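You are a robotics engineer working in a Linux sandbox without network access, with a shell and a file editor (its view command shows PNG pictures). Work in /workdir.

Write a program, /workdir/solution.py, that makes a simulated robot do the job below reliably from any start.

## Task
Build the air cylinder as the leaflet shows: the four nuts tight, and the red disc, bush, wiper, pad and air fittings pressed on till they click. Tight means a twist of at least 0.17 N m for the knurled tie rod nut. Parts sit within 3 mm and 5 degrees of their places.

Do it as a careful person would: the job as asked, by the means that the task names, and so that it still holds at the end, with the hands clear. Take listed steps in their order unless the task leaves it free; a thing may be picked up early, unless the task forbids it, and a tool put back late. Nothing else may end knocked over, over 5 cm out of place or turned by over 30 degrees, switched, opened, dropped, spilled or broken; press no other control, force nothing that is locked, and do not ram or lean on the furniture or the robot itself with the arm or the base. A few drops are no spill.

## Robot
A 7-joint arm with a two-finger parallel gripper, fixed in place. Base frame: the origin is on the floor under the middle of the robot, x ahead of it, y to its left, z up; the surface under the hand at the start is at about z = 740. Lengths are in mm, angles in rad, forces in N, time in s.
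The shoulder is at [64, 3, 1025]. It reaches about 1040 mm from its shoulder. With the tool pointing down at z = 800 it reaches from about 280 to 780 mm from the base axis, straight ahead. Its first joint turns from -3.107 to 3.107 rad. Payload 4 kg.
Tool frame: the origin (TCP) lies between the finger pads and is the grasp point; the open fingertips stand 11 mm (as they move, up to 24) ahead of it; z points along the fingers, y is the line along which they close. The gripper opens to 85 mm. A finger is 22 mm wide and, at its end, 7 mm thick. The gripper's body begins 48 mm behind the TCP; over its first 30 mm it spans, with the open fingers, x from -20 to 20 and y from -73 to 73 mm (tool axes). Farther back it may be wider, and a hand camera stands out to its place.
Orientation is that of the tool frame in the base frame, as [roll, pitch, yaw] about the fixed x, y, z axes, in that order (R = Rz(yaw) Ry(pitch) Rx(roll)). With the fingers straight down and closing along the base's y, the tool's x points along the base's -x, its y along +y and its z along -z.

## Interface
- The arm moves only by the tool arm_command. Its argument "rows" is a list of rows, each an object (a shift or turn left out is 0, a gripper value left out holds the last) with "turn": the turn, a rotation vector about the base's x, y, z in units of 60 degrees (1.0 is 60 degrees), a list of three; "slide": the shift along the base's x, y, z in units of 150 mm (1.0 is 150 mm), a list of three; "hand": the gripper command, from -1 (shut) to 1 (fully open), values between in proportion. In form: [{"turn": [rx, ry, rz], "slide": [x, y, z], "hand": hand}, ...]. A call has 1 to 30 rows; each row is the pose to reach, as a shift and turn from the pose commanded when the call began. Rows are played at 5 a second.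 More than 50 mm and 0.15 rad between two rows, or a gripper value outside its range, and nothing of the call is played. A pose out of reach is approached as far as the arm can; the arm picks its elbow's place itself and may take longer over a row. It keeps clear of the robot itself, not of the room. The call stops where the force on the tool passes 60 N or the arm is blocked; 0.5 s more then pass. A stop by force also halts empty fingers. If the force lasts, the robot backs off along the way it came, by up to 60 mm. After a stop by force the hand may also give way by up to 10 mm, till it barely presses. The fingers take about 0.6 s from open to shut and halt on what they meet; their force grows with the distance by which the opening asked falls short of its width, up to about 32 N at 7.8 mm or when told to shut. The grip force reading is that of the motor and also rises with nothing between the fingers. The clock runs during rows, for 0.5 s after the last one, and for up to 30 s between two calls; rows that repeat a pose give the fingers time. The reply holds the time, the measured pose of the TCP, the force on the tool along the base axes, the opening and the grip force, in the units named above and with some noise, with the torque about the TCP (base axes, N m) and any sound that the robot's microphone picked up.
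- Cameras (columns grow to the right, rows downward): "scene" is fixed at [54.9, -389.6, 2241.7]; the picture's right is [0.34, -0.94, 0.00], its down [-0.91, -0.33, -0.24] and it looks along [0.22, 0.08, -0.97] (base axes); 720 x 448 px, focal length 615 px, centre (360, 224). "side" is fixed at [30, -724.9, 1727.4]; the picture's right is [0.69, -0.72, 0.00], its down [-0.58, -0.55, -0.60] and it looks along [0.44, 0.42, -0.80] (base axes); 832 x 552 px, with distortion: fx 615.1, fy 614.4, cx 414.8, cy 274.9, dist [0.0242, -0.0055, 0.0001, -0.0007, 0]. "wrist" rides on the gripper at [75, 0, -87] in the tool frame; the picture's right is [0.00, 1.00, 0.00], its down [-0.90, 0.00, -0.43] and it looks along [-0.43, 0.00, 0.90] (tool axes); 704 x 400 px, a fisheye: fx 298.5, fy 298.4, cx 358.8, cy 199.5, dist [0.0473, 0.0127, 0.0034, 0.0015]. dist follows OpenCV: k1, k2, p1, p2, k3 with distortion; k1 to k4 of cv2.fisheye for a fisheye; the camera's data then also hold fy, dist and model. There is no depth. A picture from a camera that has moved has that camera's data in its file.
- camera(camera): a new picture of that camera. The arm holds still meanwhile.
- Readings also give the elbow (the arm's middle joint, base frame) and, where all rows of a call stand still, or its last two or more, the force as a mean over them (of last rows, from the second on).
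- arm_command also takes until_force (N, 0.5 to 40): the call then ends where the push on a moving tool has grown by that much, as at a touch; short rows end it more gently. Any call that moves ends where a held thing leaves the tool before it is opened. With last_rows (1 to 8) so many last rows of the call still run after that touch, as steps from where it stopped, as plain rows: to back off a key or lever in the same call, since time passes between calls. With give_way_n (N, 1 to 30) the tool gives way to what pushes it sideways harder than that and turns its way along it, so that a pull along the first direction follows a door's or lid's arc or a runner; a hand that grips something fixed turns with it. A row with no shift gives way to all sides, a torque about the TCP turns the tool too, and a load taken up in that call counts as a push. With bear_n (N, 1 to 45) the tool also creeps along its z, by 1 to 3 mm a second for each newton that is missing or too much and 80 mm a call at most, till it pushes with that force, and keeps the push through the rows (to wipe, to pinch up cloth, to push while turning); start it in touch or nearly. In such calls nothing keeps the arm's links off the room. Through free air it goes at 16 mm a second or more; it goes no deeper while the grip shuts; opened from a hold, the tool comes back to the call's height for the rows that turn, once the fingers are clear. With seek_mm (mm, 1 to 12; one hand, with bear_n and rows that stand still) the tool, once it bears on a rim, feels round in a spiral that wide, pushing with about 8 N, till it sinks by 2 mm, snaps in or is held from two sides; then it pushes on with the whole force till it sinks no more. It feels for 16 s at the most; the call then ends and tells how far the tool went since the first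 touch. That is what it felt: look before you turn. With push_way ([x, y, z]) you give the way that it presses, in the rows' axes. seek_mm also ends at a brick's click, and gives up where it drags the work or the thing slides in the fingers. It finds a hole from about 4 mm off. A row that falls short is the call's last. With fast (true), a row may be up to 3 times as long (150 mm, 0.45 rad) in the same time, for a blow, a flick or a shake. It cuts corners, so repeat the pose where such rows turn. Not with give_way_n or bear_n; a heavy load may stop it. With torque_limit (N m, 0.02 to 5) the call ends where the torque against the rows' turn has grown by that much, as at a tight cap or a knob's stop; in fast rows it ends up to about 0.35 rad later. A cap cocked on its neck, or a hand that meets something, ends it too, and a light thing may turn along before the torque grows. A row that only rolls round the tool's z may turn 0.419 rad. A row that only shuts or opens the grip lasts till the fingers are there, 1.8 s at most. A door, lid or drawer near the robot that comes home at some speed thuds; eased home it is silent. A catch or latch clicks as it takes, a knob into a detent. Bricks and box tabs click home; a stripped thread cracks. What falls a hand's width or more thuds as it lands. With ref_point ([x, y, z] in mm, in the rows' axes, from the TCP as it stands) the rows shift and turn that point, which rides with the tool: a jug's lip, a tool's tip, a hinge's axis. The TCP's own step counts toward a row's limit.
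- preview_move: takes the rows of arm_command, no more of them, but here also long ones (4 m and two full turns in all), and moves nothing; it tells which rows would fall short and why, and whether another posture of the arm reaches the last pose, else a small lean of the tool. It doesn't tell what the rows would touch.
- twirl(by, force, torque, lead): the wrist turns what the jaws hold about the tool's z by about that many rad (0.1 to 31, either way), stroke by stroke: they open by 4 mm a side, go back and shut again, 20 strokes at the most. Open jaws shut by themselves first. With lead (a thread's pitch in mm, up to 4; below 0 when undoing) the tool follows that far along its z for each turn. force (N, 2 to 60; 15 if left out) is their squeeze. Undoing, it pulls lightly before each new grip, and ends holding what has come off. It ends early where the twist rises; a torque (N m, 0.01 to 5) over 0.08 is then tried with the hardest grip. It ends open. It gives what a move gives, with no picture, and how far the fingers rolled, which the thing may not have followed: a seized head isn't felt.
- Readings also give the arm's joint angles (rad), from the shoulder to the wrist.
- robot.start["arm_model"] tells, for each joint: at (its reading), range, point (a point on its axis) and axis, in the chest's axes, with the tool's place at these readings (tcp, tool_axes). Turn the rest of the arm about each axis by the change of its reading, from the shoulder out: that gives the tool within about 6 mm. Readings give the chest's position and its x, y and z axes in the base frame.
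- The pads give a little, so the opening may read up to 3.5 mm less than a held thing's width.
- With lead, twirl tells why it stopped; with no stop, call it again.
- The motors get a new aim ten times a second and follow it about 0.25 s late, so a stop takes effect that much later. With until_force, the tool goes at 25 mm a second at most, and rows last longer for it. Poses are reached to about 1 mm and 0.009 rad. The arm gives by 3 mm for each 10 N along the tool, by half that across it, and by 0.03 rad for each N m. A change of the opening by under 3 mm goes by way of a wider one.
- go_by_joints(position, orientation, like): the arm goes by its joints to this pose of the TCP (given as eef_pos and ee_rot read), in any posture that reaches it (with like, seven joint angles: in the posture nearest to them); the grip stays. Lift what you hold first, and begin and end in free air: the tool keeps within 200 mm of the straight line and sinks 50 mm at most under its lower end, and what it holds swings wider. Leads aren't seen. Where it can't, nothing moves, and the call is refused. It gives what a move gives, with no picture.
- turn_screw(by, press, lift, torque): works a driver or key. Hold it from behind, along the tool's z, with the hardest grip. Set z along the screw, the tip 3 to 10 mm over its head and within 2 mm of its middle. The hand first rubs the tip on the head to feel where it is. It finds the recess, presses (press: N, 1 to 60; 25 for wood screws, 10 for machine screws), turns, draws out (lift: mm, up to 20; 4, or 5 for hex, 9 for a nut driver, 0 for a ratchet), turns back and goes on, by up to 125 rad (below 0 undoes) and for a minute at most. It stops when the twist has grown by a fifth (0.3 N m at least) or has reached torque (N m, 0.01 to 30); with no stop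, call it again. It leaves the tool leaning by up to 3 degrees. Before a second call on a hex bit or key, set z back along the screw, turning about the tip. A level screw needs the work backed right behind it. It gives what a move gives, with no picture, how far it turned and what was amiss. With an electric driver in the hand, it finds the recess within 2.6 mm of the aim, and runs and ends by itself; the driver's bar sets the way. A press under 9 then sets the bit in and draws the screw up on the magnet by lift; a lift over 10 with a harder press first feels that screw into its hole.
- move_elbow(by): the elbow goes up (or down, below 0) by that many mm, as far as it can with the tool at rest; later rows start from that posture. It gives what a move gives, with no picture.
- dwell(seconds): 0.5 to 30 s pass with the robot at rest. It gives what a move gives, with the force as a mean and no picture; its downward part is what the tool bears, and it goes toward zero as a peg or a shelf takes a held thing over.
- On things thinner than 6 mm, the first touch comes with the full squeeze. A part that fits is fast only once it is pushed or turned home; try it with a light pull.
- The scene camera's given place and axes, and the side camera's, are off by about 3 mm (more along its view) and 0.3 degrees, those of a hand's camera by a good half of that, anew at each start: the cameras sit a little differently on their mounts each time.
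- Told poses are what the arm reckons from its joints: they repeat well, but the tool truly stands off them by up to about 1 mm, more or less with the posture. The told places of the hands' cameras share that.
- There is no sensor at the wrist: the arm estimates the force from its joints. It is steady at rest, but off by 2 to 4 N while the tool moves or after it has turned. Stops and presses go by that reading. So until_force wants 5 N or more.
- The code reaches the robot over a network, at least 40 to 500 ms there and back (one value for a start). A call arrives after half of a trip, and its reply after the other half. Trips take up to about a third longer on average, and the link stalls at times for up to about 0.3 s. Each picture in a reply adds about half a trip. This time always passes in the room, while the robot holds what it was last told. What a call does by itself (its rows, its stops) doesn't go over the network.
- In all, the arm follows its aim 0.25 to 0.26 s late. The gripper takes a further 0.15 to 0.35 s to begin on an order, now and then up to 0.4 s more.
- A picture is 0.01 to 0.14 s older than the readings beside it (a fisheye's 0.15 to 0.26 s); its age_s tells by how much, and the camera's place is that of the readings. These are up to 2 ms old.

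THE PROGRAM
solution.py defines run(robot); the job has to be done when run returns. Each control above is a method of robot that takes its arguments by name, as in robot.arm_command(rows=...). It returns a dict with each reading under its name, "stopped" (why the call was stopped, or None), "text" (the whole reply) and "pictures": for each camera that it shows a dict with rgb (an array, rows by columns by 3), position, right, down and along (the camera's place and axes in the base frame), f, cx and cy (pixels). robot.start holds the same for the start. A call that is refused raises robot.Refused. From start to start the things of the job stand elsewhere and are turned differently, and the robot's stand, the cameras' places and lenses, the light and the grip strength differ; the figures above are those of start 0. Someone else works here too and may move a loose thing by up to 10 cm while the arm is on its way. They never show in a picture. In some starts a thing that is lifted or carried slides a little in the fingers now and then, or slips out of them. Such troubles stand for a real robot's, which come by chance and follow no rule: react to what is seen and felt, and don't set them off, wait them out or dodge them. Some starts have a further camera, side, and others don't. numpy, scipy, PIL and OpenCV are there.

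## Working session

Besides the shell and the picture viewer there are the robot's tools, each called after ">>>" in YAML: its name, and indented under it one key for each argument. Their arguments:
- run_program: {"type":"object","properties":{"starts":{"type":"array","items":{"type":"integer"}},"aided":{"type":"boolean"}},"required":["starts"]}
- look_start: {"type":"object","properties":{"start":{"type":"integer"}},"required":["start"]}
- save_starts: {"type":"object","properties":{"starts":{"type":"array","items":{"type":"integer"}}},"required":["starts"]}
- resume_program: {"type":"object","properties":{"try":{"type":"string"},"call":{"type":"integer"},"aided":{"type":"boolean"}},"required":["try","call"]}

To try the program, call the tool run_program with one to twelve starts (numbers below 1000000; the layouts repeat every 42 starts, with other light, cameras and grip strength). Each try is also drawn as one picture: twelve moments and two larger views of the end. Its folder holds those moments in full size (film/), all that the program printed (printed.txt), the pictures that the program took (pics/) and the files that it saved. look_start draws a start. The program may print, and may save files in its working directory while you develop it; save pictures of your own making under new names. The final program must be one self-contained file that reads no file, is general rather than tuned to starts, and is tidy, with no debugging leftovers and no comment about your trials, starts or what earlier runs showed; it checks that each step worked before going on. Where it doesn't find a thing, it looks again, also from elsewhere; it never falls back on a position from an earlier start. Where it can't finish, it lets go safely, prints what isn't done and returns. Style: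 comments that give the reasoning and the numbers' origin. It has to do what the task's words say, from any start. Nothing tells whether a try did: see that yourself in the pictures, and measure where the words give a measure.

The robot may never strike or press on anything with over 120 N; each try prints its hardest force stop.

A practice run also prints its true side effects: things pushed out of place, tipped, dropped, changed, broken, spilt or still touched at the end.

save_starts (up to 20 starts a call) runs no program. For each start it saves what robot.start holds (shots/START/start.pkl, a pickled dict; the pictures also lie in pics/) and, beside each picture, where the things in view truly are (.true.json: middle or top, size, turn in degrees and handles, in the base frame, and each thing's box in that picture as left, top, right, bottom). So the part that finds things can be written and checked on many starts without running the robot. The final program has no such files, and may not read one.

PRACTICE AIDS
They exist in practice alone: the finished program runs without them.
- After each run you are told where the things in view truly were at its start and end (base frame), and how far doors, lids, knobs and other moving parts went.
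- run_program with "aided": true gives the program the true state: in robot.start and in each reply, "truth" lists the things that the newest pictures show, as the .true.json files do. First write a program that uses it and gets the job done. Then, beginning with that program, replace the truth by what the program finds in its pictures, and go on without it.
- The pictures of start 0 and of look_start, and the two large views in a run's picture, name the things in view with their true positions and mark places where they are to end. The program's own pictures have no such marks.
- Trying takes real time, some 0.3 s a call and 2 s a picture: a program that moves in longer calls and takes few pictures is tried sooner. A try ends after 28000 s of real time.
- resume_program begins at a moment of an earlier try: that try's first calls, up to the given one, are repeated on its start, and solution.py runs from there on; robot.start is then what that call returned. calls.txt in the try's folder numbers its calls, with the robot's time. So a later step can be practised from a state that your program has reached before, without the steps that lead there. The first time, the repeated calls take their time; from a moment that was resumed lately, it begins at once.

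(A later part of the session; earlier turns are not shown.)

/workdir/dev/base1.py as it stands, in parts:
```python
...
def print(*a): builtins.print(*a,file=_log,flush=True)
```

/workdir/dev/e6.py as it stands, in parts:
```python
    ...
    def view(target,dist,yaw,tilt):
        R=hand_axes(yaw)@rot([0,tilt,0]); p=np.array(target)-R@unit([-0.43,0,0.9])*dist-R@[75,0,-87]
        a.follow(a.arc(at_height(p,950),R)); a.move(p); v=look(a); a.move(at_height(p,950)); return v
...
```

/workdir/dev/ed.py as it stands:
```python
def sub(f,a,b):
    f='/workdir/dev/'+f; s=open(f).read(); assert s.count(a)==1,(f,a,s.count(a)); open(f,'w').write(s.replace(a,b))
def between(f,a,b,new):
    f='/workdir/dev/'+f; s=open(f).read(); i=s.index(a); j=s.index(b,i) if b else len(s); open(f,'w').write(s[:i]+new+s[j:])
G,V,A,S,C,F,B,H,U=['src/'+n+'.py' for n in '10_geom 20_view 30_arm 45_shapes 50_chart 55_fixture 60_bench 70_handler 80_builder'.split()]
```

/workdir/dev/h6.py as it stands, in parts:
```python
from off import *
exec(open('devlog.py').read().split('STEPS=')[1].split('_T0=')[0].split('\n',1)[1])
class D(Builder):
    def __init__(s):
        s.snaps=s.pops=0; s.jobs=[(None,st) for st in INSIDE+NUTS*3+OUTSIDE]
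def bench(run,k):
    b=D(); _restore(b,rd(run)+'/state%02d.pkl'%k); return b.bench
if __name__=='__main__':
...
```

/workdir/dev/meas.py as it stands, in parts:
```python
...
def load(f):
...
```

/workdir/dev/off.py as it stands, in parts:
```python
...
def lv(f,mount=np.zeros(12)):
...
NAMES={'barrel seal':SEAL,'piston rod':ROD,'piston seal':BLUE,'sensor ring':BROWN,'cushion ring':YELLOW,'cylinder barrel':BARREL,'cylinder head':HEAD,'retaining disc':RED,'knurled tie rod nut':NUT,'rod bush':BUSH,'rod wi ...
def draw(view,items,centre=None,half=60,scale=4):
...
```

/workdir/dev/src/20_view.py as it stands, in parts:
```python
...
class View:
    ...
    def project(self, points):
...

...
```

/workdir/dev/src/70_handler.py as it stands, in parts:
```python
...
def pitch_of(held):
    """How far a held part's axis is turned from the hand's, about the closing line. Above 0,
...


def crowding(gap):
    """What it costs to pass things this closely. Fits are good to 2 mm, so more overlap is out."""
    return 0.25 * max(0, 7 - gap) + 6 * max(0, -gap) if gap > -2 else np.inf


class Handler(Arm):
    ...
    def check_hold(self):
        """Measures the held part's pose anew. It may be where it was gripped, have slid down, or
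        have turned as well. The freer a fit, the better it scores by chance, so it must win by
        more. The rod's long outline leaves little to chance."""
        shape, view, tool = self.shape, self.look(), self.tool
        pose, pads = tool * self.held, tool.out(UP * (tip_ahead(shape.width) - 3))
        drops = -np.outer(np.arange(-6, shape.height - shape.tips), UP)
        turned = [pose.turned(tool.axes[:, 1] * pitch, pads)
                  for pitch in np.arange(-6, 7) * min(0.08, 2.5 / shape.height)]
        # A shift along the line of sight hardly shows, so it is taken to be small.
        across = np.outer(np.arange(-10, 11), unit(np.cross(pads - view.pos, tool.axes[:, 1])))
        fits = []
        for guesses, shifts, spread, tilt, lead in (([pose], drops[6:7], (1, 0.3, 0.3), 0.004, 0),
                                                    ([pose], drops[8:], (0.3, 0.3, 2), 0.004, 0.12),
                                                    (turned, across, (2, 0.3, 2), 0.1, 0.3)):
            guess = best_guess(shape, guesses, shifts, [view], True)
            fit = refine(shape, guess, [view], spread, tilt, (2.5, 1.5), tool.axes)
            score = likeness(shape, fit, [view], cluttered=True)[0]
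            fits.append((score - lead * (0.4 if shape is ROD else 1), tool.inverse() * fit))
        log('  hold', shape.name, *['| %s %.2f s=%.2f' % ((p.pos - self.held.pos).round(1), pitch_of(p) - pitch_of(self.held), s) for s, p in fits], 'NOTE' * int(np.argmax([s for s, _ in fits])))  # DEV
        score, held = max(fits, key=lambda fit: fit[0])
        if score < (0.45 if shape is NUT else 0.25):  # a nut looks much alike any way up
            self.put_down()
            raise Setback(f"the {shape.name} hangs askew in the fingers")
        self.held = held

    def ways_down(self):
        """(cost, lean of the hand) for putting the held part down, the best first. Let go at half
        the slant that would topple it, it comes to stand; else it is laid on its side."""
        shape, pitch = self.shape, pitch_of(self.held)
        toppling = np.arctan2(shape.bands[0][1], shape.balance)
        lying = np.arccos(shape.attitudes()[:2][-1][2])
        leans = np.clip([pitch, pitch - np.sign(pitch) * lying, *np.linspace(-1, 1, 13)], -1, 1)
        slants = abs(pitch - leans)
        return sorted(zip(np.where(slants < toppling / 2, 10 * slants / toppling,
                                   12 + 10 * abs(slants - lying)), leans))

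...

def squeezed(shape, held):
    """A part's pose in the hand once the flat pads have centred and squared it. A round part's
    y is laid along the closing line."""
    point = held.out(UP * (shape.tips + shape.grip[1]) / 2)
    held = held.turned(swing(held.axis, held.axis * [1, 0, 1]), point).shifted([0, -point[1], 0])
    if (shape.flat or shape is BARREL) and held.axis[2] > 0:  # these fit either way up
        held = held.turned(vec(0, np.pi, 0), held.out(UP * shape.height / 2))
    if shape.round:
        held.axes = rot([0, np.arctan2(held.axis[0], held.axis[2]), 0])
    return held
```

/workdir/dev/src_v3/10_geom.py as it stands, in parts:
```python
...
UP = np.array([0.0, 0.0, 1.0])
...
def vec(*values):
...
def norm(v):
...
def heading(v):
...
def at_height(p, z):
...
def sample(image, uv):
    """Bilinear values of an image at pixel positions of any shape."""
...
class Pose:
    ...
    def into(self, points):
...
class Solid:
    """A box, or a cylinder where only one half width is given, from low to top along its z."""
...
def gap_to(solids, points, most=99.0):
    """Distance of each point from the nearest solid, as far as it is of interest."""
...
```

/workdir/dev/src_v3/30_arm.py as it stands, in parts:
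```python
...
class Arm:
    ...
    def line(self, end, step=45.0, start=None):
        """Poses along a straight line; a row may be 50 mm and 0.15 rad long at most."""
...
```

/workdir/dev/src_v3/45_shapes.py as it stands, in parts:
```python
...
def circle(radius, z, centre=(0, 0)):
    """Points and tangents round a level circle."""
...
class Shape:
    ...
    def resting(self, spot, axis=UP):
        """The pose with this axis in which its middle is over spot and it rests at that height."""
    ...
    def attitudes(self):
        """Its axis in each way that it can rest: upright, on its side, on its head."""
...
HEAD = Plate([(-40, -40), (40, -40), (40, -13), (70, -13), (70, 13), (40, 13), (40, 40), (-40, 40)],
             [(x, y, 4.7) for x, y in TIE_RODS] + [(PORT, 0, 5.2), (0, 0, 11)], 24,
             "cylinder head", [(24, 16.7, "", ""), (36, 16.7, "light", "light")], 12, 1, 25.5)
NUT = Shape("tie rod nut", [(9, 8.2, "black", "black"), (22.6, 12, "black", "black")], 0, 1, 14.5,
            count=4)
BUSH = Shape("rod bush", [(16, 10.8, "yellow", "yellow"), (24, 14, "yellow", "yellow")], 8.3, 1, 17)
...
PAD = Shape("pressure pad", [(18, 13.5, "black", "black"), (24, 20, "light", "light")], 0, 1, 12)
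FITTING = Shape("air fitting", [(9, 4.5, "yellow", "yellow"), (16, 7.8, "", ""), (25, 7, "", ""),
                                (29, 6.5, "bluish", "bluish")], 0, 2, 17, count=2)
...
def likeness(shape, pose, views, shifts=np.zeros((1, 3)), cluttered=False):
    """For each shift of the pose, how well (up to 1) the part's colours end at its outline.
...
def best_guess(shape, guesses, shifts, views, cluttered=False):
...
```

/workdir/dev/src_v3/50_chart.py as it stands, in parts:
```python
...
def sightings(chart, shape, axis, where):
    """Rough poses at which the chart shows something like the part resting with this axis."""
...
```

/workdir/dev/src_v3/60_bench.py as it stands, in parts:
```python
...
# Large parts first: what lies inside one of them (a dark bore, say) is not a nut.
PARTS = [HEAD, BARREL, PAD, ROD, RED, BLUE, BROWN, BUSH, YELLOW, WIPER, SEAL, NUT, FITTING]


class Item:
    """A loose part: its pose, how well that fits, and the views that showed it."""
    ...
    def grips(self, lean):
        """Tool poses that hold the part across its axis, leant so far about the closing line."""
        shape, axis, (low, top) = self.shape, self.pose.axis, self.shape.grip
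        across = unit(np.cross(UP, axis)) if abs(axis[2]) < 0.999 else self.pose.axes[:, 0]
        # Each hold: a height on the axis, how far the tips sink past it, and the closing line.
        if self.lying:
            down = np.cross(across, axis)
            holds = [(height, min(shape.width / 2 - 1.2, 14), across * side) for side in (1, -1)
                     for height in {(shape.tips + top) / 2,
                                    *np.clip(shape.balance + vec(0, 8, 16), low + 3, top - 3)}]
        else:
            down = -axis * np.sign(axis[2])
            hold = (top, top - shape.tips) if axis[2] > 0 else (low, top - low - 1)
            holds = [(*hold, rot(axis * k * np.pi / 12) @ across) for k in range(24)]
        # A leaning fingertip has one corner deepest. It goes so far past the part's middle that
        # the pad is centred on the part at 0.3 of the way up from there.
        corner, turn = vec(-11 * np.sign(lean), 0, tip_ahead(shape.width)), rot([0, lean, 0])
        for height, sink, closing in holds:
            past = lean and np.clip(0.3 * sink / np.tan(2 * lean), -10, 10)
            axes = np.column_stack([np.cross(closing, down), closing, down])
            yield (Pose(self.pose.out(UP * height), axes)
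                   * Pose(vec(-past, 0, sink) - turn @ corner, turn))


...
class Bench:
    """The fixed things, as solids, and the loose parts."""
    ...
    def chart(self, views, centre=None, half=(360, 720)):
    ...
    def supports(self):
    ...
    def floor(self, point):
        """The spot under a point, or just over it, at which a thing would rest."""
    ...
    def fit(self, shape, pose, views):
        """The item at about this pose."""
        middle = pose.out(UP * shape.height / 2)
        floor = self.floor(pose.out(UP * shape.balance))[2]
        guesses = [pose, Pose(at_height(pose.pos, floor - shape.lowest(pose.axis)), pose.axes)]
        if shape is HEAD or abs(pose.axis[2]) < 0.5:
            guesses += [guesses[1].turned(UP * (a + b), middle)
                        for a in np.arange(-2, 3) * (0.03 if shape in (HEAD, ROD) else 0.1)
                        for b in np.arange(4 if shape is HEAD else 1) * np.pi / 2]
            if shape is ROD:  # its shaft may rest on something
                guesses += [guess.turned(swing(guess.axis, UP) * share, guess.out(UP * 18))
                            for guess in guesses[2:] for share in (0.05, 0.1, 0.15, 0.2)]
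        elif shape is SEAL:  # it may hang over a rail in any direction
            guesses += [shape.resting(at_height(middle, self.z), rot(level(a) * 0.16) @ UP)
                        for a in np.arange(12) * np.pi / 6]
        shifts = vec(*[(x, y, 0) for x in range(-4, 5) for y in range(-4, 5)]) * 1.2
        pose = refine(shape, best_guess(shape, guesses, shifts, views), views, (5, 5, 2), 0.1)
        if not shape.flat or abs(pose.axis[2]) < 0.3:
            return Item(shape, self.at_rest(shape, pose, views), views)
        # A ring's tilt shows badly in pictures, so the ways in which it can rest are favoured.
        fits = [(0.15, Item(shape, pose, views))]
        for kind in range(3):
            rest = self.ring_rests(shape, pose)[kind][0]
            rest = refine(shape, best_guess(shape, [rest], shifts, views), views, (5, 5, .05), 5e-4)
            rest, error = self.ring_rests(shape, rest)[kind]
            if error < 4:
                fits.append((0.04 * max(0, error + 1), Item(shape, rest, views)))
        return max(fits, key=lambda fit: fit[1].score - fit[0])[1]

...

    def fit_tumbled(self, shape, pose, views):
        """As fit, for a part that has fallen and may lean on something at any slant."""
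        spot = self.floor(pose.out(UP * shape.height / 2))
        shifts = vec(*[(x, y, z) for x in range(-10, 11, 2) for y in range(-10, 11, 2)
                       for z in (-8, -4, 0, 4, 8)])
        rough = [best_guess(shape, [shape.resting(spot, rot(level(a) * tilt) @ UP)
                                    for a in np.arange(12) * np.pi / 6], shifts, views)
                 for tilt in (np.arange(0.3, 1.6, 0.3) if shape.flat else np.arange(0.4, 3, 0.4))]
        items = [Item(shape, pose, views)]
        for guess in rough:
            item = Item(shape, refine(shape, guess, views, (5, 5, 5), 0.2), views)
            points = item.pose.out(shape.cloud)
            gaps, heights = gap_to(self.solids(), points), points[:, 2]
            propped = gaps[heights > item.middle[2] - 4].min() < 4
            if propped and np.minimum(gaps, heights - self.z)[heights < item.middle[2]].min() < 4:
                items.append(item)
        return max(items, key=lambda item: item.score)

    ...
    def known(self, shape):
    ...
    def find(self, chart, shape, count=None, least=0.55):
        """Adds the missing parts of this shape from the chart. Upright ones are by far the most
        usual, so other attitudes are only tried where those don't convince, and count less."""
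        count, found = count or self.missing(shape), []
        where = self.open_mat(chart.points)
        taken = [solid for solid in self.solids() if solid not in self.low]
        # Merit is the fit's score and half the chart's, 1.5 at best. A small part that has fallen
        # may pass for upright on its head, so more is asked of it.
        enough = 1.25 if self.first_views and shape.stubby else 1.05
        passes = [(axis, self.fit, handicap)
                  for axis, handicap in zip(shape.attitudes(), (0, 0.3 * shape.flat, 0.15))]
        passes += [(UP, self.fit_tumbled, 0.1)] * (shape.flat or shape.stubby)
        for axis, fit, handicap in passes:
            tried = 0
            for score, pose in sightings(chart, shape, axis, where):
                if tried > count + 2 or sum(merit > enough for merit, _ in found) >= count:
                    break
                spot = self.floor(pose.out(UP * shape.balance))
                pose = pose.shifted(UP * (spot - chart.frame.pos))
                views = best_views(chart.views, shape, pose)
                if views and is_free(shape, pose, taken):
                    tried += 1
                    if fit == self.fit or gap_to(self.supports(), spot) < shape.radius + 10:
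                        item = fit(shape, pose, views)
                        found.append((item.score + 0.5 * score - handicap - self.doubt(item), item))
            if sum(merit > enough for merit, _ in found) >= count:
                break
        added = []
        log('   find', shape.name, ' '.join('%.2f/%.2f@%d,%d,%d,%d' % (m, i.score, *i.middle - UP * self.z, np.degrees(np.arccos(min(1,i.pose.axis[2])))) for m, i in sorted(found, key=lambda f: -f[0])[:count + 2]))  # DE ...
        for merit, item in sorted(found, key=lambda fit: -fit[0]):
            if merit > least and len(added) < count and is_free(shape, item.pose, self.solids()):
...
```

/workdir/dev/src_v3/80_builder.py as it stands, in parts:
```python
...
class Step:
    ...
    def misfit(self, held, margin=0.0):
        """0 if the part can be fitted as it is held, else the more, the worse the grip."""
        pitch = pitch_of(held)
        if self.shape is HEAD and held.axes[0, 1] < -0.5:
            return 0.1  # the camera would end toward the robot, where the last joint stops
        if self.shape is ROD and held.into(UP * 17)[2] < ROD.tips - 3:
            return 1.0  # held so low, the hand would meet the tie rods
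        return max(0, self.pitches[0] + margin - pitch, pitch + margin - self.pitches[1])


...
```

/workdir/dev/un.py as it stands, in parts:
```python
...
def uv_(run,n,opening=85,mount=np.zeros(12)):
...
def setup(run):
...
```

View /tmp/a.png

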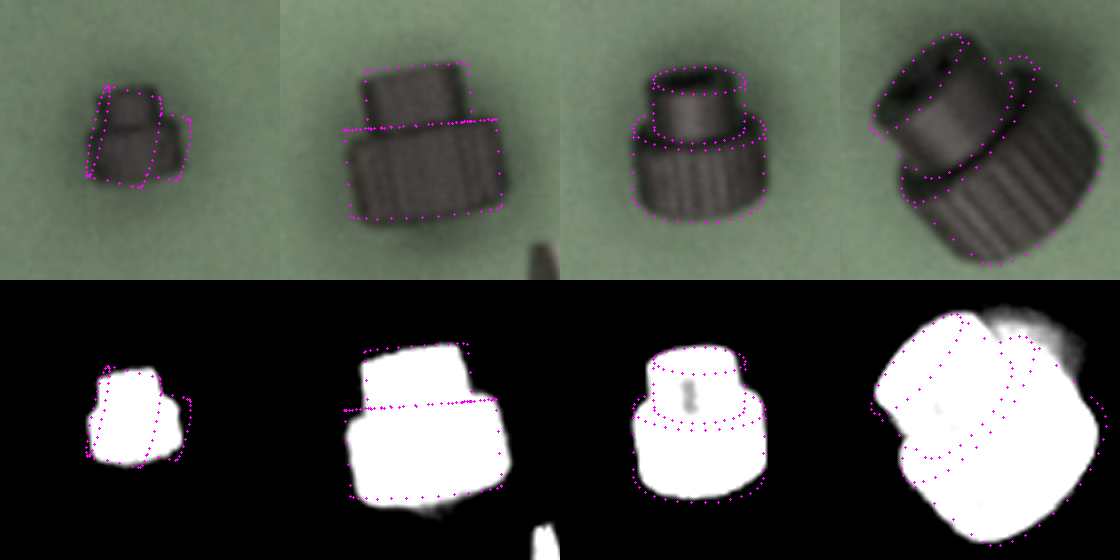

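```bash
cd /workdir/dev; export OMP_NUM_THREADS=1 OPENBLAS_NUM_THREADS=1; cat d1.py | head -20; cat > n1.py <<'EOF'
# fallen stubby parts seen from above: which attitude wins?
exec(open('/workdir/dev/un.py').read())
import re
log=lambda *a:None
def cases(shape):
    for d in sorted(glob.glob('/workdir/runs/0[3-5]*/log.txt')):
        run=d.split('/')[-2]
        if int(run[:3])<38: continue
        for l in open(d).read().split('\n'):
            if l.endswith(' pic'): n=int(l.split()[0][1:])
            if l.startswith('  recheck '+shape.name+' 1') and os.path.exists('/workdir/runs/%s/p%04d.png'%(run,n)):
                p=pickle.load(open('/workdir/runs/%s/p%04d.pkl'%(run,n),'rb'))
                if p['along'][2]<-0.99 and p['truth']:
                    c=np.array(re.search(r'\[(.*?)\]',l)[1].split(),float)
                    t=min([t for t in p['truth'] if NAMES.get(t['name']) is shape] or [dict(centre=[0,0,0])],key=lambda t:norm(t['centre']-c))
                    if norm(t['centre']-c)<15: yield run,n,t,np.array(p['fixture'][0])[2]
if __name__=='__main__':
    for s in (NUT,BUSH,PAD,FITTING):
        C=list(cases(s)); pickle.dump(C,open('/tmp/cases_%s.pkl'%s.name.split()[-1],'wb'))
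        print(s.name,len(C),Counter((round(t['tilt']/10)*10,round(t['foot_top_z'][0]-740)) for _,_,t,_ in C))
EOF
python n1.py
```

```text
from h6 import *
import re
def after_drop(run,job):
    j=[x for x in re.split(r'\n(?=JOB)',open('/workdir/runs/%s/log.txt'%run).read()) if x.startswith('JOB %d '%job)][0]; j=j[j.index('DROP'):]
    return [int(n) for n in re.findall(r'#(\d+) pic',j)],j
def PV(run,n):
    f='/workdir/runs/%s/p%04d.png'%(run,n); return lv(f,pickle.load(open(f[:-4]+'.pkl','rb'))['mount'])
def BE(run,k):
    b=D(); from h6 import _restore; _restore(b,'/workdir/runs/%s/state%02d.pkl'%(run,k)); return b.bench
CASES={'bush':('041_start27',20,BUSH,(442,245,753)),'blue':('041_start29',2,BLUE,(485,411,751)),'fit':('041_start30',24,FITTING,(510,-113,757)),'seal':('041_start22',0,SEAL,(544,-20,769)),'seal2':('041_start1',0,SEAL,(451,349,810)),'barrel':('041_start5',6,BARREL,(424,30,833))}
if __name__=='__main__':
    ims=[]
    for k,(run,job,sh,c) in CASES.items():
        N,j=after_drop(run,job); print(k,re.findall(r'   find %s (.*)'%sh.name,j)[:4],re.findall(r'  recheck .* (tilt.*)',j)[:3])
        V=[PV(run,n) for n in N[:8]]; V=[v for v in V if v.sees(v.project(vec(*c)))]; v=min(V,key=lambda v:norm(v.pos-c))
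        h=int(50*300/norm(v.pos-c)); ims.append(cv2.resize(draw(v,[],vec(*c),h,150/h),(300,300)))
    Image.fromarray(np.vstack([np.hstack(ims[:3]),np.hstack(ims[3:])])).save('/tmp/b.png')
tie rod nut 102 Counter({(0, 0): 43, (90, -3): 29, (90, -5): 14, (90, -4): 8, (180, 0): 3, (90, 0): 2, (90, 113): 1, (90, -1): 1, (70, 111): 1})
rod bush 20 Counter({(0, 0): 7, (80, -7): 4, (80, -9): 4, (80, -4): 2, (80, -8): 2, (180, 0): 1})
pressure pad 17 Counter({(0, 0): 12, (70, -9): 2, (40, 118): 1, (70, -12): 1, (70, -13): 1})
air fitting 22 Counter({(90, 0): 10, (0, 0): 9, (0, 10): 2, (90, 6): 1})
```

```bash
cd /workdir/dev; export OMP_NUM_THREADS=1 OPENBLAS_NUM_THREADS=1; cat > n2.py <<'EOF'
exec(open('/workdir/dev/un.py').read())
log=lambda *a:None
exec(open('/workdir/dev/devlog.py').read().split('def _restore')[1].join(['def _restore','']).split('_T0=')[0])
def PV(run,n):
    f='/workdir/runs/%s/p%04d.png'%(run,n); return lv(f,pickle.load(open(f[:-4]+'.pkl','rb'))['mount'])
def bench_of(run):
    d=pickle.load(open('/workdir/runs/%s/state00.pkl'%run,'rb')); e=Bench.__new__(Bench); P=lambda p:Pose(*p); S=lambda s:Solid(P(s[0]),s[1][:-1],-s[1][-1],s[1][-1])
    e.fixture,e.leaflet,e.mat=P(d['fixture']),P(d['leaflet']),d['mat']; e.z=e.fixture.pos[2]; e.low=[S(s) for s in d['low']]; e.tall=[S(s) for s in d['tall'][:6]]
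    e.items=[]; e.built={}; e.refuted=[]; e.first_items=[]; e.first_views=[]; return e
def merits(b,v,shape,c):
    ch=b.chart([v],b.floor(c),(30,30)); out=[]
    for axis,h in zip(shape.attitudes(),(0,0,.15)):
        best=(0,0,0)
        for score,pose in sightings(ch,shape,axis,np.ones(ch.points.shape[:2],bool))[:1]:
            it=b.fit(shape,pose,[v]); best=(it.score+.5*score-h,it.score,score)
        out.append(best)
    return np.array(out)
if __name__=='__main__':
    if sys.argv[2:]: exec(sys.argv[2])
    shape={'nut':NUT,'bush':BUSH,'pad':PAD,'fitting':FITTING}[sys.argv[1]]; R={0:[],1:[],2:[]}
    for run,n,t,z in pickle.load(open('/tmp/cases_%s.pkl'%sys.argv[1],'rb')):
        if t['foot_top_z'][0]>745: continue
        k=round(t['tilt']/90); M=merits(bench_of(run),PV(run,n),shape,np.array(t['centre'],float))
        R[k].append((M[k,0]-np.delete(M[:,0],k).max(),M[k,1],M[k,0]))
    out=[]
    if shape is NUT:
        z,m=pickle.load(open('/tmp/m110.pkl','rb')); b=bench_of('040_start26'); b.z=z; out=[merits(b,uv_('059_start110',367,36,m),shape,vec(730,-232,751))[:,0]]
    print(sys.argv[1],sys.argv[3:],*out,*['\n   %d margin %s score %s'%(k,np.percentile(np.array(r)[:,0],[0,10,50]),np.percentile(np.array(r)[:,1],[0,10,50])) for k,r in R.items() if r])
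EOF
CH='NUT.__init__("tie rod nut",[(9,8.2,"black","black"),(10,11,"black","black"),(21.8,12,"black","black"),(22.8,11,"black","black")],0,2,14.5,count=4)'
BL='import inspect; _s=open("/workdir/dev/src/45_shapes.py").read(); _s=_s[_s.index("def likeness"):_s.index("def best_guess")]; exec(_s.replace("(step + inset, -step)","(step + inset, -step*(1+%s*(colour==\"black\")))"))'
(python n2.py nut pass base & python n2.py nut "$CH" chamfer & python n2.py nut "$(printf "$BL" 0.5 | sed 's/"black"/\\"black\\"/')" bleed.5 & python n2.py nut "$CH; $(printf "$BL" 0.5| sed 's/"black"/\\"black\\"/')" both & wait) 2>&1 | tail -30
```

```text
nut ['bleed.5'] [1.06 1.27 0.83] 
   0 margin [0.13 0.15 0.17] score [0.93 0.98 1.  ] 
   1 margin [-0.1   0.03  0.28] score [0.37 0.57 0.89] 
   2 margin [-0.06 -0.05 -0.02] score [0.96 0.97 1.  ]
nut ['base'] [0.93 1.23 0.7 ] 
   0 margin [0.15 0.22 0.31] score [0.87 0.96 0.99] 
   1 margin [-0.07  0.05  0.33] score [0.36 0.47 0.87] 
   2 margin [-0.06 -0.05 -0.02] score [0.94 0.95 0.99]
nut ['both'] [1.   1.24 0.7 ] 
   0 margin [0.3  0.37 0.52] score [0.79 0.86 0.94] 
   1 margin [-0.15  0.17  0.32] score [0.4  0.68 0.87] 
   2 margin [-0.18 -0.17 -0.14] score [0.92 0.92 0.92]
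nut ['chamfer'] [0.85 1.12 0.64] 
   0 margin [0.21 0.27 0.36] score [0.45 0.55 0.65] 
   1 margin [-0.09  0.07  0.3 ] score [0.33 0.38 0.72] 
   2 margin [-0.41 -0.4  -0.36] score [0.59 0.6  0.65]
```

```bash
cd /workdir/dev; export OMP_NUM_THREADS=1 OPENBLAS_NUM_THREADS=1; cat > n3.py <<'EOF'
__name__='x'; exec(open('/workdir/dev/n2.py').read())
_refine=refine; TR=[]
def refine(shape,pose,views,*a,**k):
    r=_refine(shape,pose,views,*a,**k); TR.extend([pose,r]); return r
ims=[]
for run,n,t,z in pickle.load(open('/tmp/cases_nut.pkl','rb')):
    if t['foot_top_z'][0]>745 or round(t['tilt']/90)!=1: continue
    b=bench_of(run); v=PV(run,n); ch=b.chart([v],b.floor(np.array(t['centre'],float)),(30,30)); TR.clear()
    s,pose=sightings(ch,NUT,NUT.attitudes()[1],np.ones(ch.points.shape[:2],bool))[0]; it=b.fit(NUT,pose,[v])
    if it.score<.62:
        print(run,n,'chart %.2f'%s,[(round(likeness(NUT,p,[v])[0],2).item(),round(heading(p.axis),2).item()) for p in [pose]+TR])
        if len(ims)<7: ims.append(np.vstack([draw(v,[(NUT,p)],it.middle,half=33,scale=3) for p in (TR[0],TR[-1])]))
Image.fromarray(np.hstack(ims)).save('/tmp/a.png')
EOF
python n3.py
```

```text
041_start27 377 chart 0.60 [(0.31, 2.36), (0.4, 2.26), (0.38, 2.23), (0.37, 2.23), (0.36, 2.23)]
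041_start27 565 chart 0.60 [(0.24, 2.36), (0.41, 2.36), (0.34, 2.36), (0.19, 2.36), (0.36, 2.35)]
042_start1 541 chart 0.77 [(0.23, -0.79), (0.49, -0.99), (0.45, -0.91), (0.46, -0.91), (0.47, -0.93)]
042_start1 559 chart 0.78 [(0.25, -0.79), (0.46, -0.99), (0.4, -0.93), (0.46, -0.93), (0.46, -0.93)]
042_start1 568 chart 0.77 [(0.25, -0.79), (0.46, -0.99), (0.5, -1.01), (0.49, -1.01), (0.48, -0.97)]
042_start1 577 chart 0.76 [(0.23, -0.79), (0.46, -0.99), (0.45, -0.93), (0.44, -0.93), (0.45, -0.92)]
042_start1 595 chart 0.76 [(0.21, -0.79), (0.45, -0.99), (0.43, -0.96), (0.44, -0.96), (0.42, -0.91)]
042_start29 470 chart 0.86 [(0.48, 1.96), (0.54, 2.06), (0.5, 2.08), (0.51, 2.08), (0.51, 2.08)]
```

View /tmp/a.png

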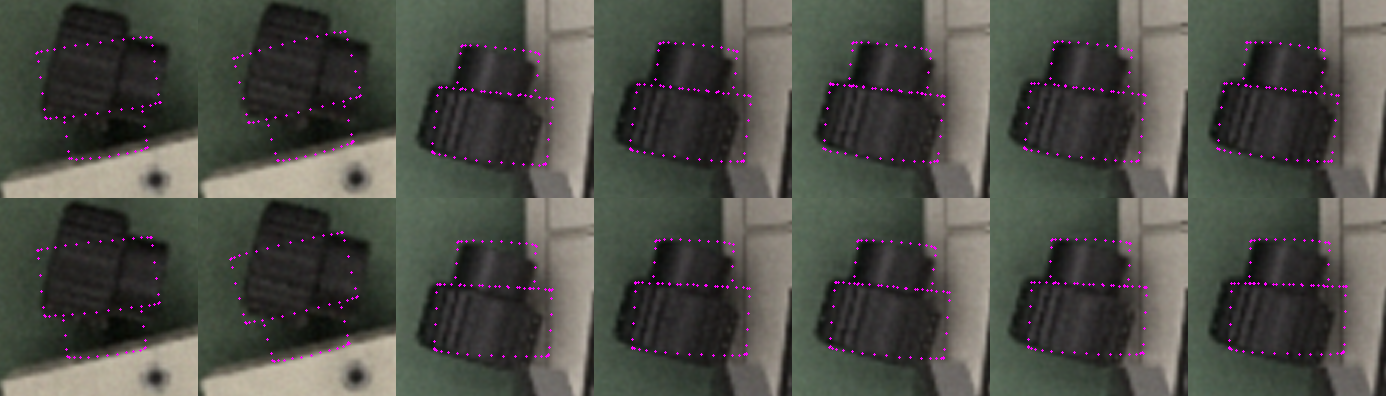

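```bash
cd /workdir/dev; export OMP_NUM_THREADS=1 OPENBLAS_NUM_THREADS=1; cat > n4.py <<'EOF'
__name__='x'; exec(open('/workdir/dev/n2.py').read())
_refine=refine; TR=[]
R='059_start110'; b,m=setup(R); b.items=[]
print(b.z,b.leaflet.into(vec(730,-232,740)),[b.fixture.into(s.pose.pos) for s in b.low[:3]])
def refine(shape,pose,views,*a,**k):
    r=_refine(shape,pose,views,*a,**k); TR.extend([pose,r]); return r
v=uv_(R,367,36,m); ims=[]
for dx,dy in ((0,0),(1,0),(0,1),(1,1),(-.6,-.8),(.5,.5),(-.5,.5)):
    ch=b.chart([v],vec(730+dx,-232+dy,b.z),(110,110)); TR.clear()
    s,pose=sightings(ch,NUT,NUT.attitudes()[1],np.ones(ch.points.shape[:2],bool))[0]; it=b.fit(NUT,pose,[v])
    print('chart %.2f'%s,[(round(likeness(NUT,p,[v])[0],2).item(),round(heading(p.axis),2).item(),*(p.out(UP*11.3)-[730,-232,b.z]).round(1).tolist()) for p in [TR[0],TR[1],TR[-1]]])
    ims.append(np.vstack([draw(v,[(NUT,p)],it.middle,half=33,scale=3) for p in (TR[0],TR[-1])]))
Image.fromarray(np.hstack(ims)).save('/tmp/a.png')
EOF
python n4.py
```

```text
740.3393028718064 [  40.83 -334.     -0.34] [array([-34., 264.,   4.]), array([ 60., 264.,   4.]), array([ -52., -244.,   11.])]
chart 0.83 [(0.72, -1.67, 0.0, 0.0, 12.0), (0.81, -1.72, -0.0, -0.6, 12.5), (0.81, -1.71, -0.0, -0.5, 12.0)]
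chart 0.82 [(0.47, 0.2, -2.2, -0.8, 12.0), (0.45, 0.15, -2.3, -0.5, 11.9), (0.46, 0.18, -2.3, -1.5, 12.0)]
chart 0.83 [(0.73, -1.67, 0.0, -1.0, 12.0), (0.81, -1.72, 0.0, -0.6, 12.4), (0.82, -1.71, -0.0, -0.5, 12.0)]
chart 0.81 [(0.47, 0.2, -2.2, -1.0, 12.0), (0.49, 0.15, -2.5, -1.7, 12.0), (0.46, 0.15, -2.4, -1.8, 12.0)]
chart 0.84 [(0.7, -1.77, 0.6, -0.8, 12.0), (0.81, -1.73, 0.0, -0.6, 12.4), (0.81, -1.71, -0.0, -0.5, 12.0)]
chart 0.83 [(0.44, 0.2, -2.7, -2.7, 12.0), (0.44, 0.22, -2.6, -2.7, 11.9), (0.46, 0.19, -2.4, -2.5, 12.0)]
chart 0.82 [(0.44, 0.2, -1.7, -1.5, 12.0), (0.51, 0.15, -2.4, -1.6, 11.9), (0.46, 0.16, -2.4, -1.7, 12.0)]
```

View /tmp/a.png

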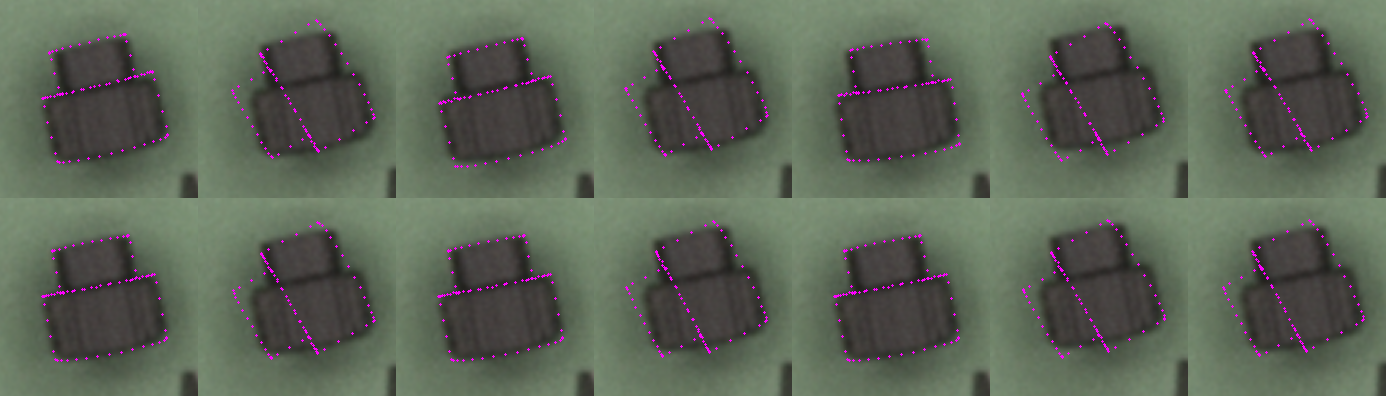

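```bash
cd /workdir/dev; export OMP_NUM_THREADS=1 OPENBLAS_NUM_THREADS=1; cp -r src src_v4
(for s in bush pad fitting; do python n2.py $s pass before & done; wait)
python - <<'EOF'
from ed import *
sub(B,'''    def fit_tumbled(self, shape, pose, views):''','''    def fit_lying(self, shape, pose, views):
        """As fit, for a small part on its side. That is nearly square, so a chart may be quite
        wrong about its direction."""
        middle = pose.out(UP * shape.height / 2)
        turned = sorted((pose.turned(UP * k * np.pi / 16, middle) for k in range(2, 31)),
                        key=lambda guess: -likeness(shape, guess, views, NUDGES).max())
        return max((self.fit(shape, guess, views) for guess in [pose] + turned[:2]),
                   key=lambda item: item.score)

    def fit_tumbled(self, shape, pose, views):''')
sub(B,'''        shifts = vec(*[(x, y, 0) for x in range(-4, 5) for y in range(-4, 5)]) * 1.2
        pose = refine(shape, best_guess(shape, guesses, shifts, views), views, (5, 5, 2), 0.1)''','''        pose = refine(shape, best_guess(shape, guesses, NUDGES, views), views, (5, 5, 2), 0.1)''')
sub(B,'''best_guess(shape, [rest], shifts, views)''','''best_guess(shape, [rest], NUDGES, views)''')
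sub(B,'''NUT, FITTING]
''','''NUT, FITTING]
# Level shifts that cover the error of a chart, about two of its cells.
NUDGES = vec(*[(x, y, 0) for x in range(-4, 5) for y in range(-4, 5)]) * 1.2
''')
sub(B,'''        passes = [(axis, self.fit, handicap)
                  for axis, handicap in zip(shape.attitudes(), (0, 0.3 * shape.flat, 0.15))]
''','''        fits = self.fit, self.fit_lying if shape.stubby else self.fit, self.fit
        passes = list(zip(shape.attitudes(), fits, (0, 0.3 * shape.flat, 0.15)))
''')
sub(B,'''                    if fit == self.fit or gap_to(self.supports(), spot) < shape.radius + 10:''','''                    if fit != self.fit_tumbled or gap_to(self.supports(), spot) < shape.radius + 10:''')
EOF
sed -i 's/it=b.fit(shape,pose,\[v\])/it=(b.fit_lying if abs(axis[2])<.5 else b.fit)(shape,pose,[v])/' n2.py
(for s in nut bush pad fitting; do python n2.py $s pass after & done; wait)
cat > n5.py <<'EOF'
__name__='x'; exec(open('/workdir/dev/n2.py').read())
import re
def socket(v,pose):
    best=[]
    sh=vec(*[(x,y,0) for x in range(-2,3) for y in range(-2,3)])
    a,b=(sample(v.rgb,v.project(pose.out(circle(r,NUT.height)[0]+sh[:,None]))).mean(-1) for r in (2,8))
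    return ((a.mean(1)+10)/(np.percentile(b,25,1)+10)).min()
R=[]
for d in sorted(glob.glob('/workdir/runs/0[45]*/log.txt')+glob.glob('/workdir/runs/03[89]*/log.txt')):
    run=d.split('/')[-2]
    for l in open(d).read().split('\n'):
        if l.endswith(' pic'): n=int(l.split()[0][1:])
        if l.startswith('  hold tie rod nut') and os.path.exists('/workdir/runs/%s/p%04d.png'%(run,n)):
            p=pickle.load(open('/workdir/runs/%s/p%04d.pkl'%(run,n),'rb')); v=PV(run,n)
            class K(Handler):
                def __init__(s): pass
                def look(s): return v
                def put_down(s): pass
            k=K(); k.tool=v.tool; k.shape=NUT; k.held=Pose(*p['held'][1:]); ok=1
            try: k.check_hold()
            except Setback: ok=0
            R.append((socket(v,v.tool*k.held),run,n,ok,draw(v,[(NUT,v.tool*k.held)],half=50,scale=2)))
R.sort(key=lambda r:-r[0]); print(len(R),np.percentile([r[0] for r in R],[50,90,97]),[(round(float(r[0]),2),r[1][:3]+r[1][9:],r[2],r[3]) for r in R[:12]])
z,m=pickle.load(open('/tmp/m110.pkl','rb')); v=uv_('059_start110',376,24,m); print('110:',socket(v,v.tool*k.held))
Image.fromarray(np.hstack([r[4] for r in R[:7]])).save('/tmp/a.png')
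EOF
python n5.py
```

```text
pad ['before'] 
   0 margin [1.11 1.12 1.13] score [0.98 0.98 1.  ] 
   1 margin [0.62 0.62 0.62] score [0.66 0.66 0.68]
bush ['before'] 
   0 margin [0.44 0.46 0.5 ] score [0.83 0.84 0.88] 
   1 margin [0.63 0.65 0.67] score [0.49 0.53 0.6 ] 
   2 margin [0.04 0.04 0.04] score [0.85 0.85 0.85]
pad ['after'] 
   0 margin [1.1  1.11 1.12] score [0.98 0.98 1.  ] 
   1 margin [0.62 0.62 0.63] score [0.66 0.66 0.68]
bush ['after'] 
   0 margin [0.44 0.46 0.5 ] score [0.83 0.84 0.88] 
   1 margin [0.64 0.65 0.67] score [0.49 0.53 0.6 ] 
   2 margin [0.04 0.04 0.04] score [0.85 0.85 0.85]
nut ['after'] [0.93 1.23 0.7 ] 
   0 margin [0.15 0.22 0.31] score [0.87 0.96 0.99] 
   1 margin [0.13 0.25 0.33] score [0.56 0.64 0.87] 
   2 margin [-0.06 -0.05 -0.02] score [0.94 0.95 0.99]
256 [0.37 0.45 0.5 ] [(1.14, '0422', 509, 0), (1.13, '0422', 495, 0), (0.59, '04445', 394, 1), (0.56, '0399', 310, 1), (0.55, '04021', 230, 1), (0.53, '04443', 367, 1), (0.52, '04026', 348, 1), (0.51, '0384', 356, 1), (0.5, '0394', 374, 1), (0.5, '0408', 223, 1), (0.49, '04026', 261, 1), (0.49, '0408', 267, 1)]
110: 1.5294118Traceback (most recent call last):
  File "/workdir/dev/n2.py", line 23, in <module>
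    k=round(t['tilt']/90); M=merits(bench_of(run),PV(run,n),shape,np.array(t['centre'],float))
                                    ~~~~~~~~^^^^^
  File "/workdir/dev/n2.py", line 7, in bench_of
    d=pickle.load(open('/workdir/runs/%s/state00.pkl'%run,'rb')); e=Bench.__new__(Bench); P=lambda p:Pose(*p); S=lambda s:Solid(P(s[0]),s[1][:-1],-s[1][-1],s[1][-1])
                  ~~~~^^^^^^^^^^^^^^^^^^^^^^^^^^^^^^^^^^^^^^^^^
FileNotFoundError: [Errno 2] No such file or directory: '/workdir/runs/051_start23/state00.pkl'
Traceback (most recent call last):
  File "/workdir/dev/n2.py", line 23, in <module>
    k=round(t['tilt']/90); M=merits(bench_of(run),PV(run,n),shape,np.array(t['centre'],float))
                                    ~~~~~~~~^^^^^
  File "/workdir/dev/n2.py", line 7, in bench_of
    d=pickle.load(open('/workdir/runs/%s/state00.pkl'%run,'rb')); e=Bench.__new__(Bench); P=lambda p:Pose(*p); S=lambda s:Solid(P(s[0]),s[1][:-1],-s[1][-1],s[1][-1])
                  ~~~~^^^^^^^^^^^^^^^^^^^^^^^^^^^^^^^^^^^^^^^^^
FileNotFoundError: [Errno 2] No such file or directory: '/workdir/runs/051_start23/state00.pkl'
```

View /tmp/a.png

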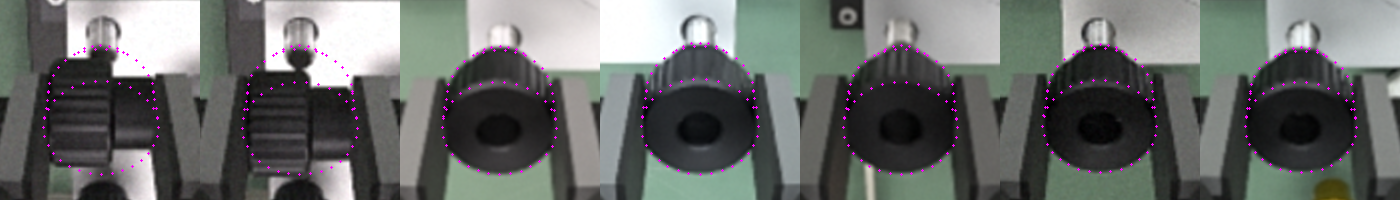

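```bash
cd /workdir/dev; export OMP_NUM_THREADS=1 OPENBLAS_NUM_THREADS=1; python - <<'EOF'
from ed import *
sub(B,'''                                    *np.clip(shape.balance + vec(0, 8, 16), low + 3, top - 3)}]
''','''                                    *np.clip(shape.balance + vec(0, 8, 16), low + 3, top - 3)}]
            if shape is NUT:  # as long as it is wide, so it can be got out of a nook by its ends
                holds += [(top / 2, sink, axis * side) for side in (1, -1) for sink in (8, -2)]
''')
sub(H,'''def crowding(gap):''','''def by_its_ends(held):
    return abs(held.axis[1]) > 0.7


def crowding(gap):''')
sub(H,'''        shape, pitch = self.shape, pitch_of(self.held)
        toppling''','''        shape, pitch = self.shape, pitch_of(self.held)
        if by_its_ends(self.held):
            return [(0, 0)]
        toppling''')
sub(H,'''    y is laid along the closing line."""
''','''    y is laid along the closing line."""
    if by_its_ends(held):
        return held
''')
sub(H,'''        if score < (0.45 if shape is NUT else 0.25):  # a nut looks much alike any way up
''','''        if score < 0.25 or shape is NUT and not socket_shows(view, tool * held):
''')
sub(H,'''def squeezed(shape, held):''','''def socket_shows(view, nut):
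    """A nut's outline is much alike any way up, so the socket in its top is sought, within 2 mm.
    That is less than half as bright as the face round it."""
    shifts = vec(*[(x, y, 0) for x in range(-2, 3) for y in range(-2, 3)])[:, None]
    socket, face = (sample(view.rgb, view.project(nut.out(circle(radius, NUT.height)[0] + shifts)))
                    .mean(-1) + 10 for radius in (2, 8))
    return np.any(socket.mean(1) < 0.75 * np.percentile(face, 25, 1))


def squeezed(shape, held):''')
sub(U,'''        pitch = pitch_of(held)
        if self.shape is HEAD and''','''        pitch = pitch_of(held)
        if by_its_ends(held):
            return 2.0
        if self.shape is HEAD and''')
EOF
sed -i "s/        if t\['foot_top_z'\]\[0\]>745: continue/        if t['foot_top_z'][0]>745 or not os.path.exists('\/workdir\/runs\/%s\/state00.pkl'%run): continue/" n2.py
(python n2.py fitting pass after & python n2.py fitting "Bench.fit_lying=Bench.fit" before & python det.py x 0 2 3 4 5 7 & python det.py x 10 11 13 14 23 31 & wait); cat x9.py; cat dr
```

```text
fitting ['before'] 
   0 margin [0.96 0.98 1.08] score [0.94 0.94 0.97] 
   1 margin [0.19 0.2  0.37] score [0.54 0.64 0.7 ]
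fitting ['after'] 
   0 margin [0.92 0.96 1.08] score [0.94 0.94 0.97] 
   1 margin [0.19 0.2  0.37] score [0.57 0.64 0.7 ]
0 (14+43s) 17 
2 (6+15s) 17 
3 (6+40s) 17 
4 (5+14s) 17 piston rod e=[ 0.6 -2.9  0.8] tilt 99/99 s=0.49
5 (5+19s) 17 
7 (5+15s) 17 barrel seal e=[ 3.9 -2.3  1. ] tilt 0/7 s=0.76
10 (13+28s) 17 
11 (5+25s) 17 piston rod e=[-2.1  0.7  0.8] tilt 99/99 s=0.49; tie rod nut e=[-1.3  0.3  1. ] tilt 90/0 s=0.61
13 (6+17s) 17 
14 (5+15s) 17 
23 (6+31s) 17 
31 (5+38s) 17 

# dev: let go mid-carry, to exercise the recovery
_rng=[None]; _dropped=set(); _in_insert=[False]
_follow=Arm.follow; _insert=Builder.insert; _build=Builder.build
def _ins2(self,step):
    if _rng[0] is None: _rng[0]=np.random.default_rng(int(abs(self.bench.fixture.pos[0])*1e4)+SEED)
    if step not in _dropped:
        _dropped.add(step); _in_insert[0]=_rng[0].random()<(P_IN if step in INSIDE else 1)
    return _insert(self,step)
def _fol(self,poses,opening=None):
    if not _in_insert[0]: return _follow(self,poses,opening)
    _in_insert[0]=False; poses=poses[:26]; k=int(len(poses)*_rng[0].uniform(0,.65)); poses=(poses+poses[-1:]*4)[:k+5]
    rows=[{"slide":((p.pos-self.aim.pos)/150).tolist(),"turn":(self.aim.turn_to(p)/(np.pi/3)).tolist(),"hand":(self.shape.width+8 if i>=k else self.opening_asked)/42.5-1} for i,p in enumerate(poses)]
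    self.call('arm_command',rows=rows); self._forget_aim()
    log('DROP',self.shape.name,self.bench.fixture.into(poses[min(k+1,len(poses)-1)].out(self.held.pos)).round())
    raise Setback('dropped on purpose')
def _bld(self):
    while self.jobs:
        try: _build(self)
        except (Defeat,Setback) as e:
            step=self.jobs[0][1]; log('GIVEUP',step.shape.name,e)
            if step in INSIDE: raise
            self.jobs=[j for j in self.jobs if j[1] is not step]; step.shape.count-=1
            if self.shape: self.put_down()
            self.bench.items=[i for i in self.bench.items if i.shape is not step.shape or self.bench.missing(step.shape)>=0 or any(norm(i.middle-f.middle)<15 for f in self.bench.first_items)]
Arm.follow=_fol; Builder.insert=_ins2; Builder.build=_bld
Builder.retighten=Builder.tighten=lambda s,step:None
SEED=1; P_IN=.5
_cnt=Counter(); _sb=Handler.search_bench; _rec=Builder.recover
def _sb2(self,r,sh):
    _cnt['s',CUR[0]]+=1
    if _cnt['s',CUR[0]]>2: raise Defeat('cap on surveys')
    _sb(self,r,sh)
def _rec2(self,step):
    _cnt['r',step]+=1; _rec(self,step)
    if _cnt['r',step]>6: raise Defeat('cap on setbacks')
Handler.search_bench=_sb2; Builder.recover=_rec2
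#!/usr/bin/env python
import sys,glob,re
for d in sorted(glob.glob('/workdir/runs/%s*'%sys.argv[1])):
    print(d.split('/')[-1]); J=re.split(r'\n(?=JOB)',open(d+'/log.txt').read())
    for j in J:
        if 'DROP' not in j: continue
        a=j[j.index('DROP'):]; n=a.count(' pic\n'); sb=[s[:45] for s in re.findall(r'SETBACK (?:the )?(.*)',a)[1:]]; g=re.findall('GIVEUP (.*)',a)
        name=a.split('\n')[0][5:].split(' [')[0]; sb=[s.replace(name+' ','') for s in sb]
        h=[m for m in re.findall(r'TRUTH .*? fix (.*) yaw',a.split('HELD')[0])]
        bad=sb or g or n>16 or 'LEANT' in a
        if bad or sys.argv[2:]: print('  ',j.split()[1],re.sub(' +',' ',a.split('\n')[0][5:]),'->',re.sub(' +',' ',h[-1]) if h else '?','pics',n,sb[:4],len(sb),g or '')
    print('   drops',sum('DROP' in j for j in J))
```

```bash
cd /workdir/dev; export OMP_NUM_THREADS=1 OPENBLAS_NUM_THREADS=1; python - <<'EOF'
import sys; sys.argv=['x','tie rod nut','11']
exec(open('det.py').read())
it=[i for i in b.known(NUT) if i.lying][0]
up=b.fit(NUT,NUT.resting(at_height(it.middle,b.z)),it.views)
print(b.fixture.into(it.middle))
ims=[draw(v,[(NUT,p.pose)],it.middle,half=25,scale=4) for p in (it,up) for v in it.views]
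Image.fromarray(np.hstack(ims)).save('/tmp/a.png')
EOF
```

```text
11    find tie rod nut 1.31/0.96@56,-714,11,0 1.26/0.90@205,-576,11,0 1.11/0.92@57,-719,11,179 1.07/0.72@56,-713,11,90 1.04/0.79@174,-263,11,0 0.94/0.66@171,-261,11,89
11 (6+23s) 17 piston rod e=[-2.1  0.7  0.8] tilt 99/99 s=0.49; tie rod nut e=[-1.3  0.3  1. ] tilt 90/0 s=0.61
[-144.67   -0.03   12.  ]
```

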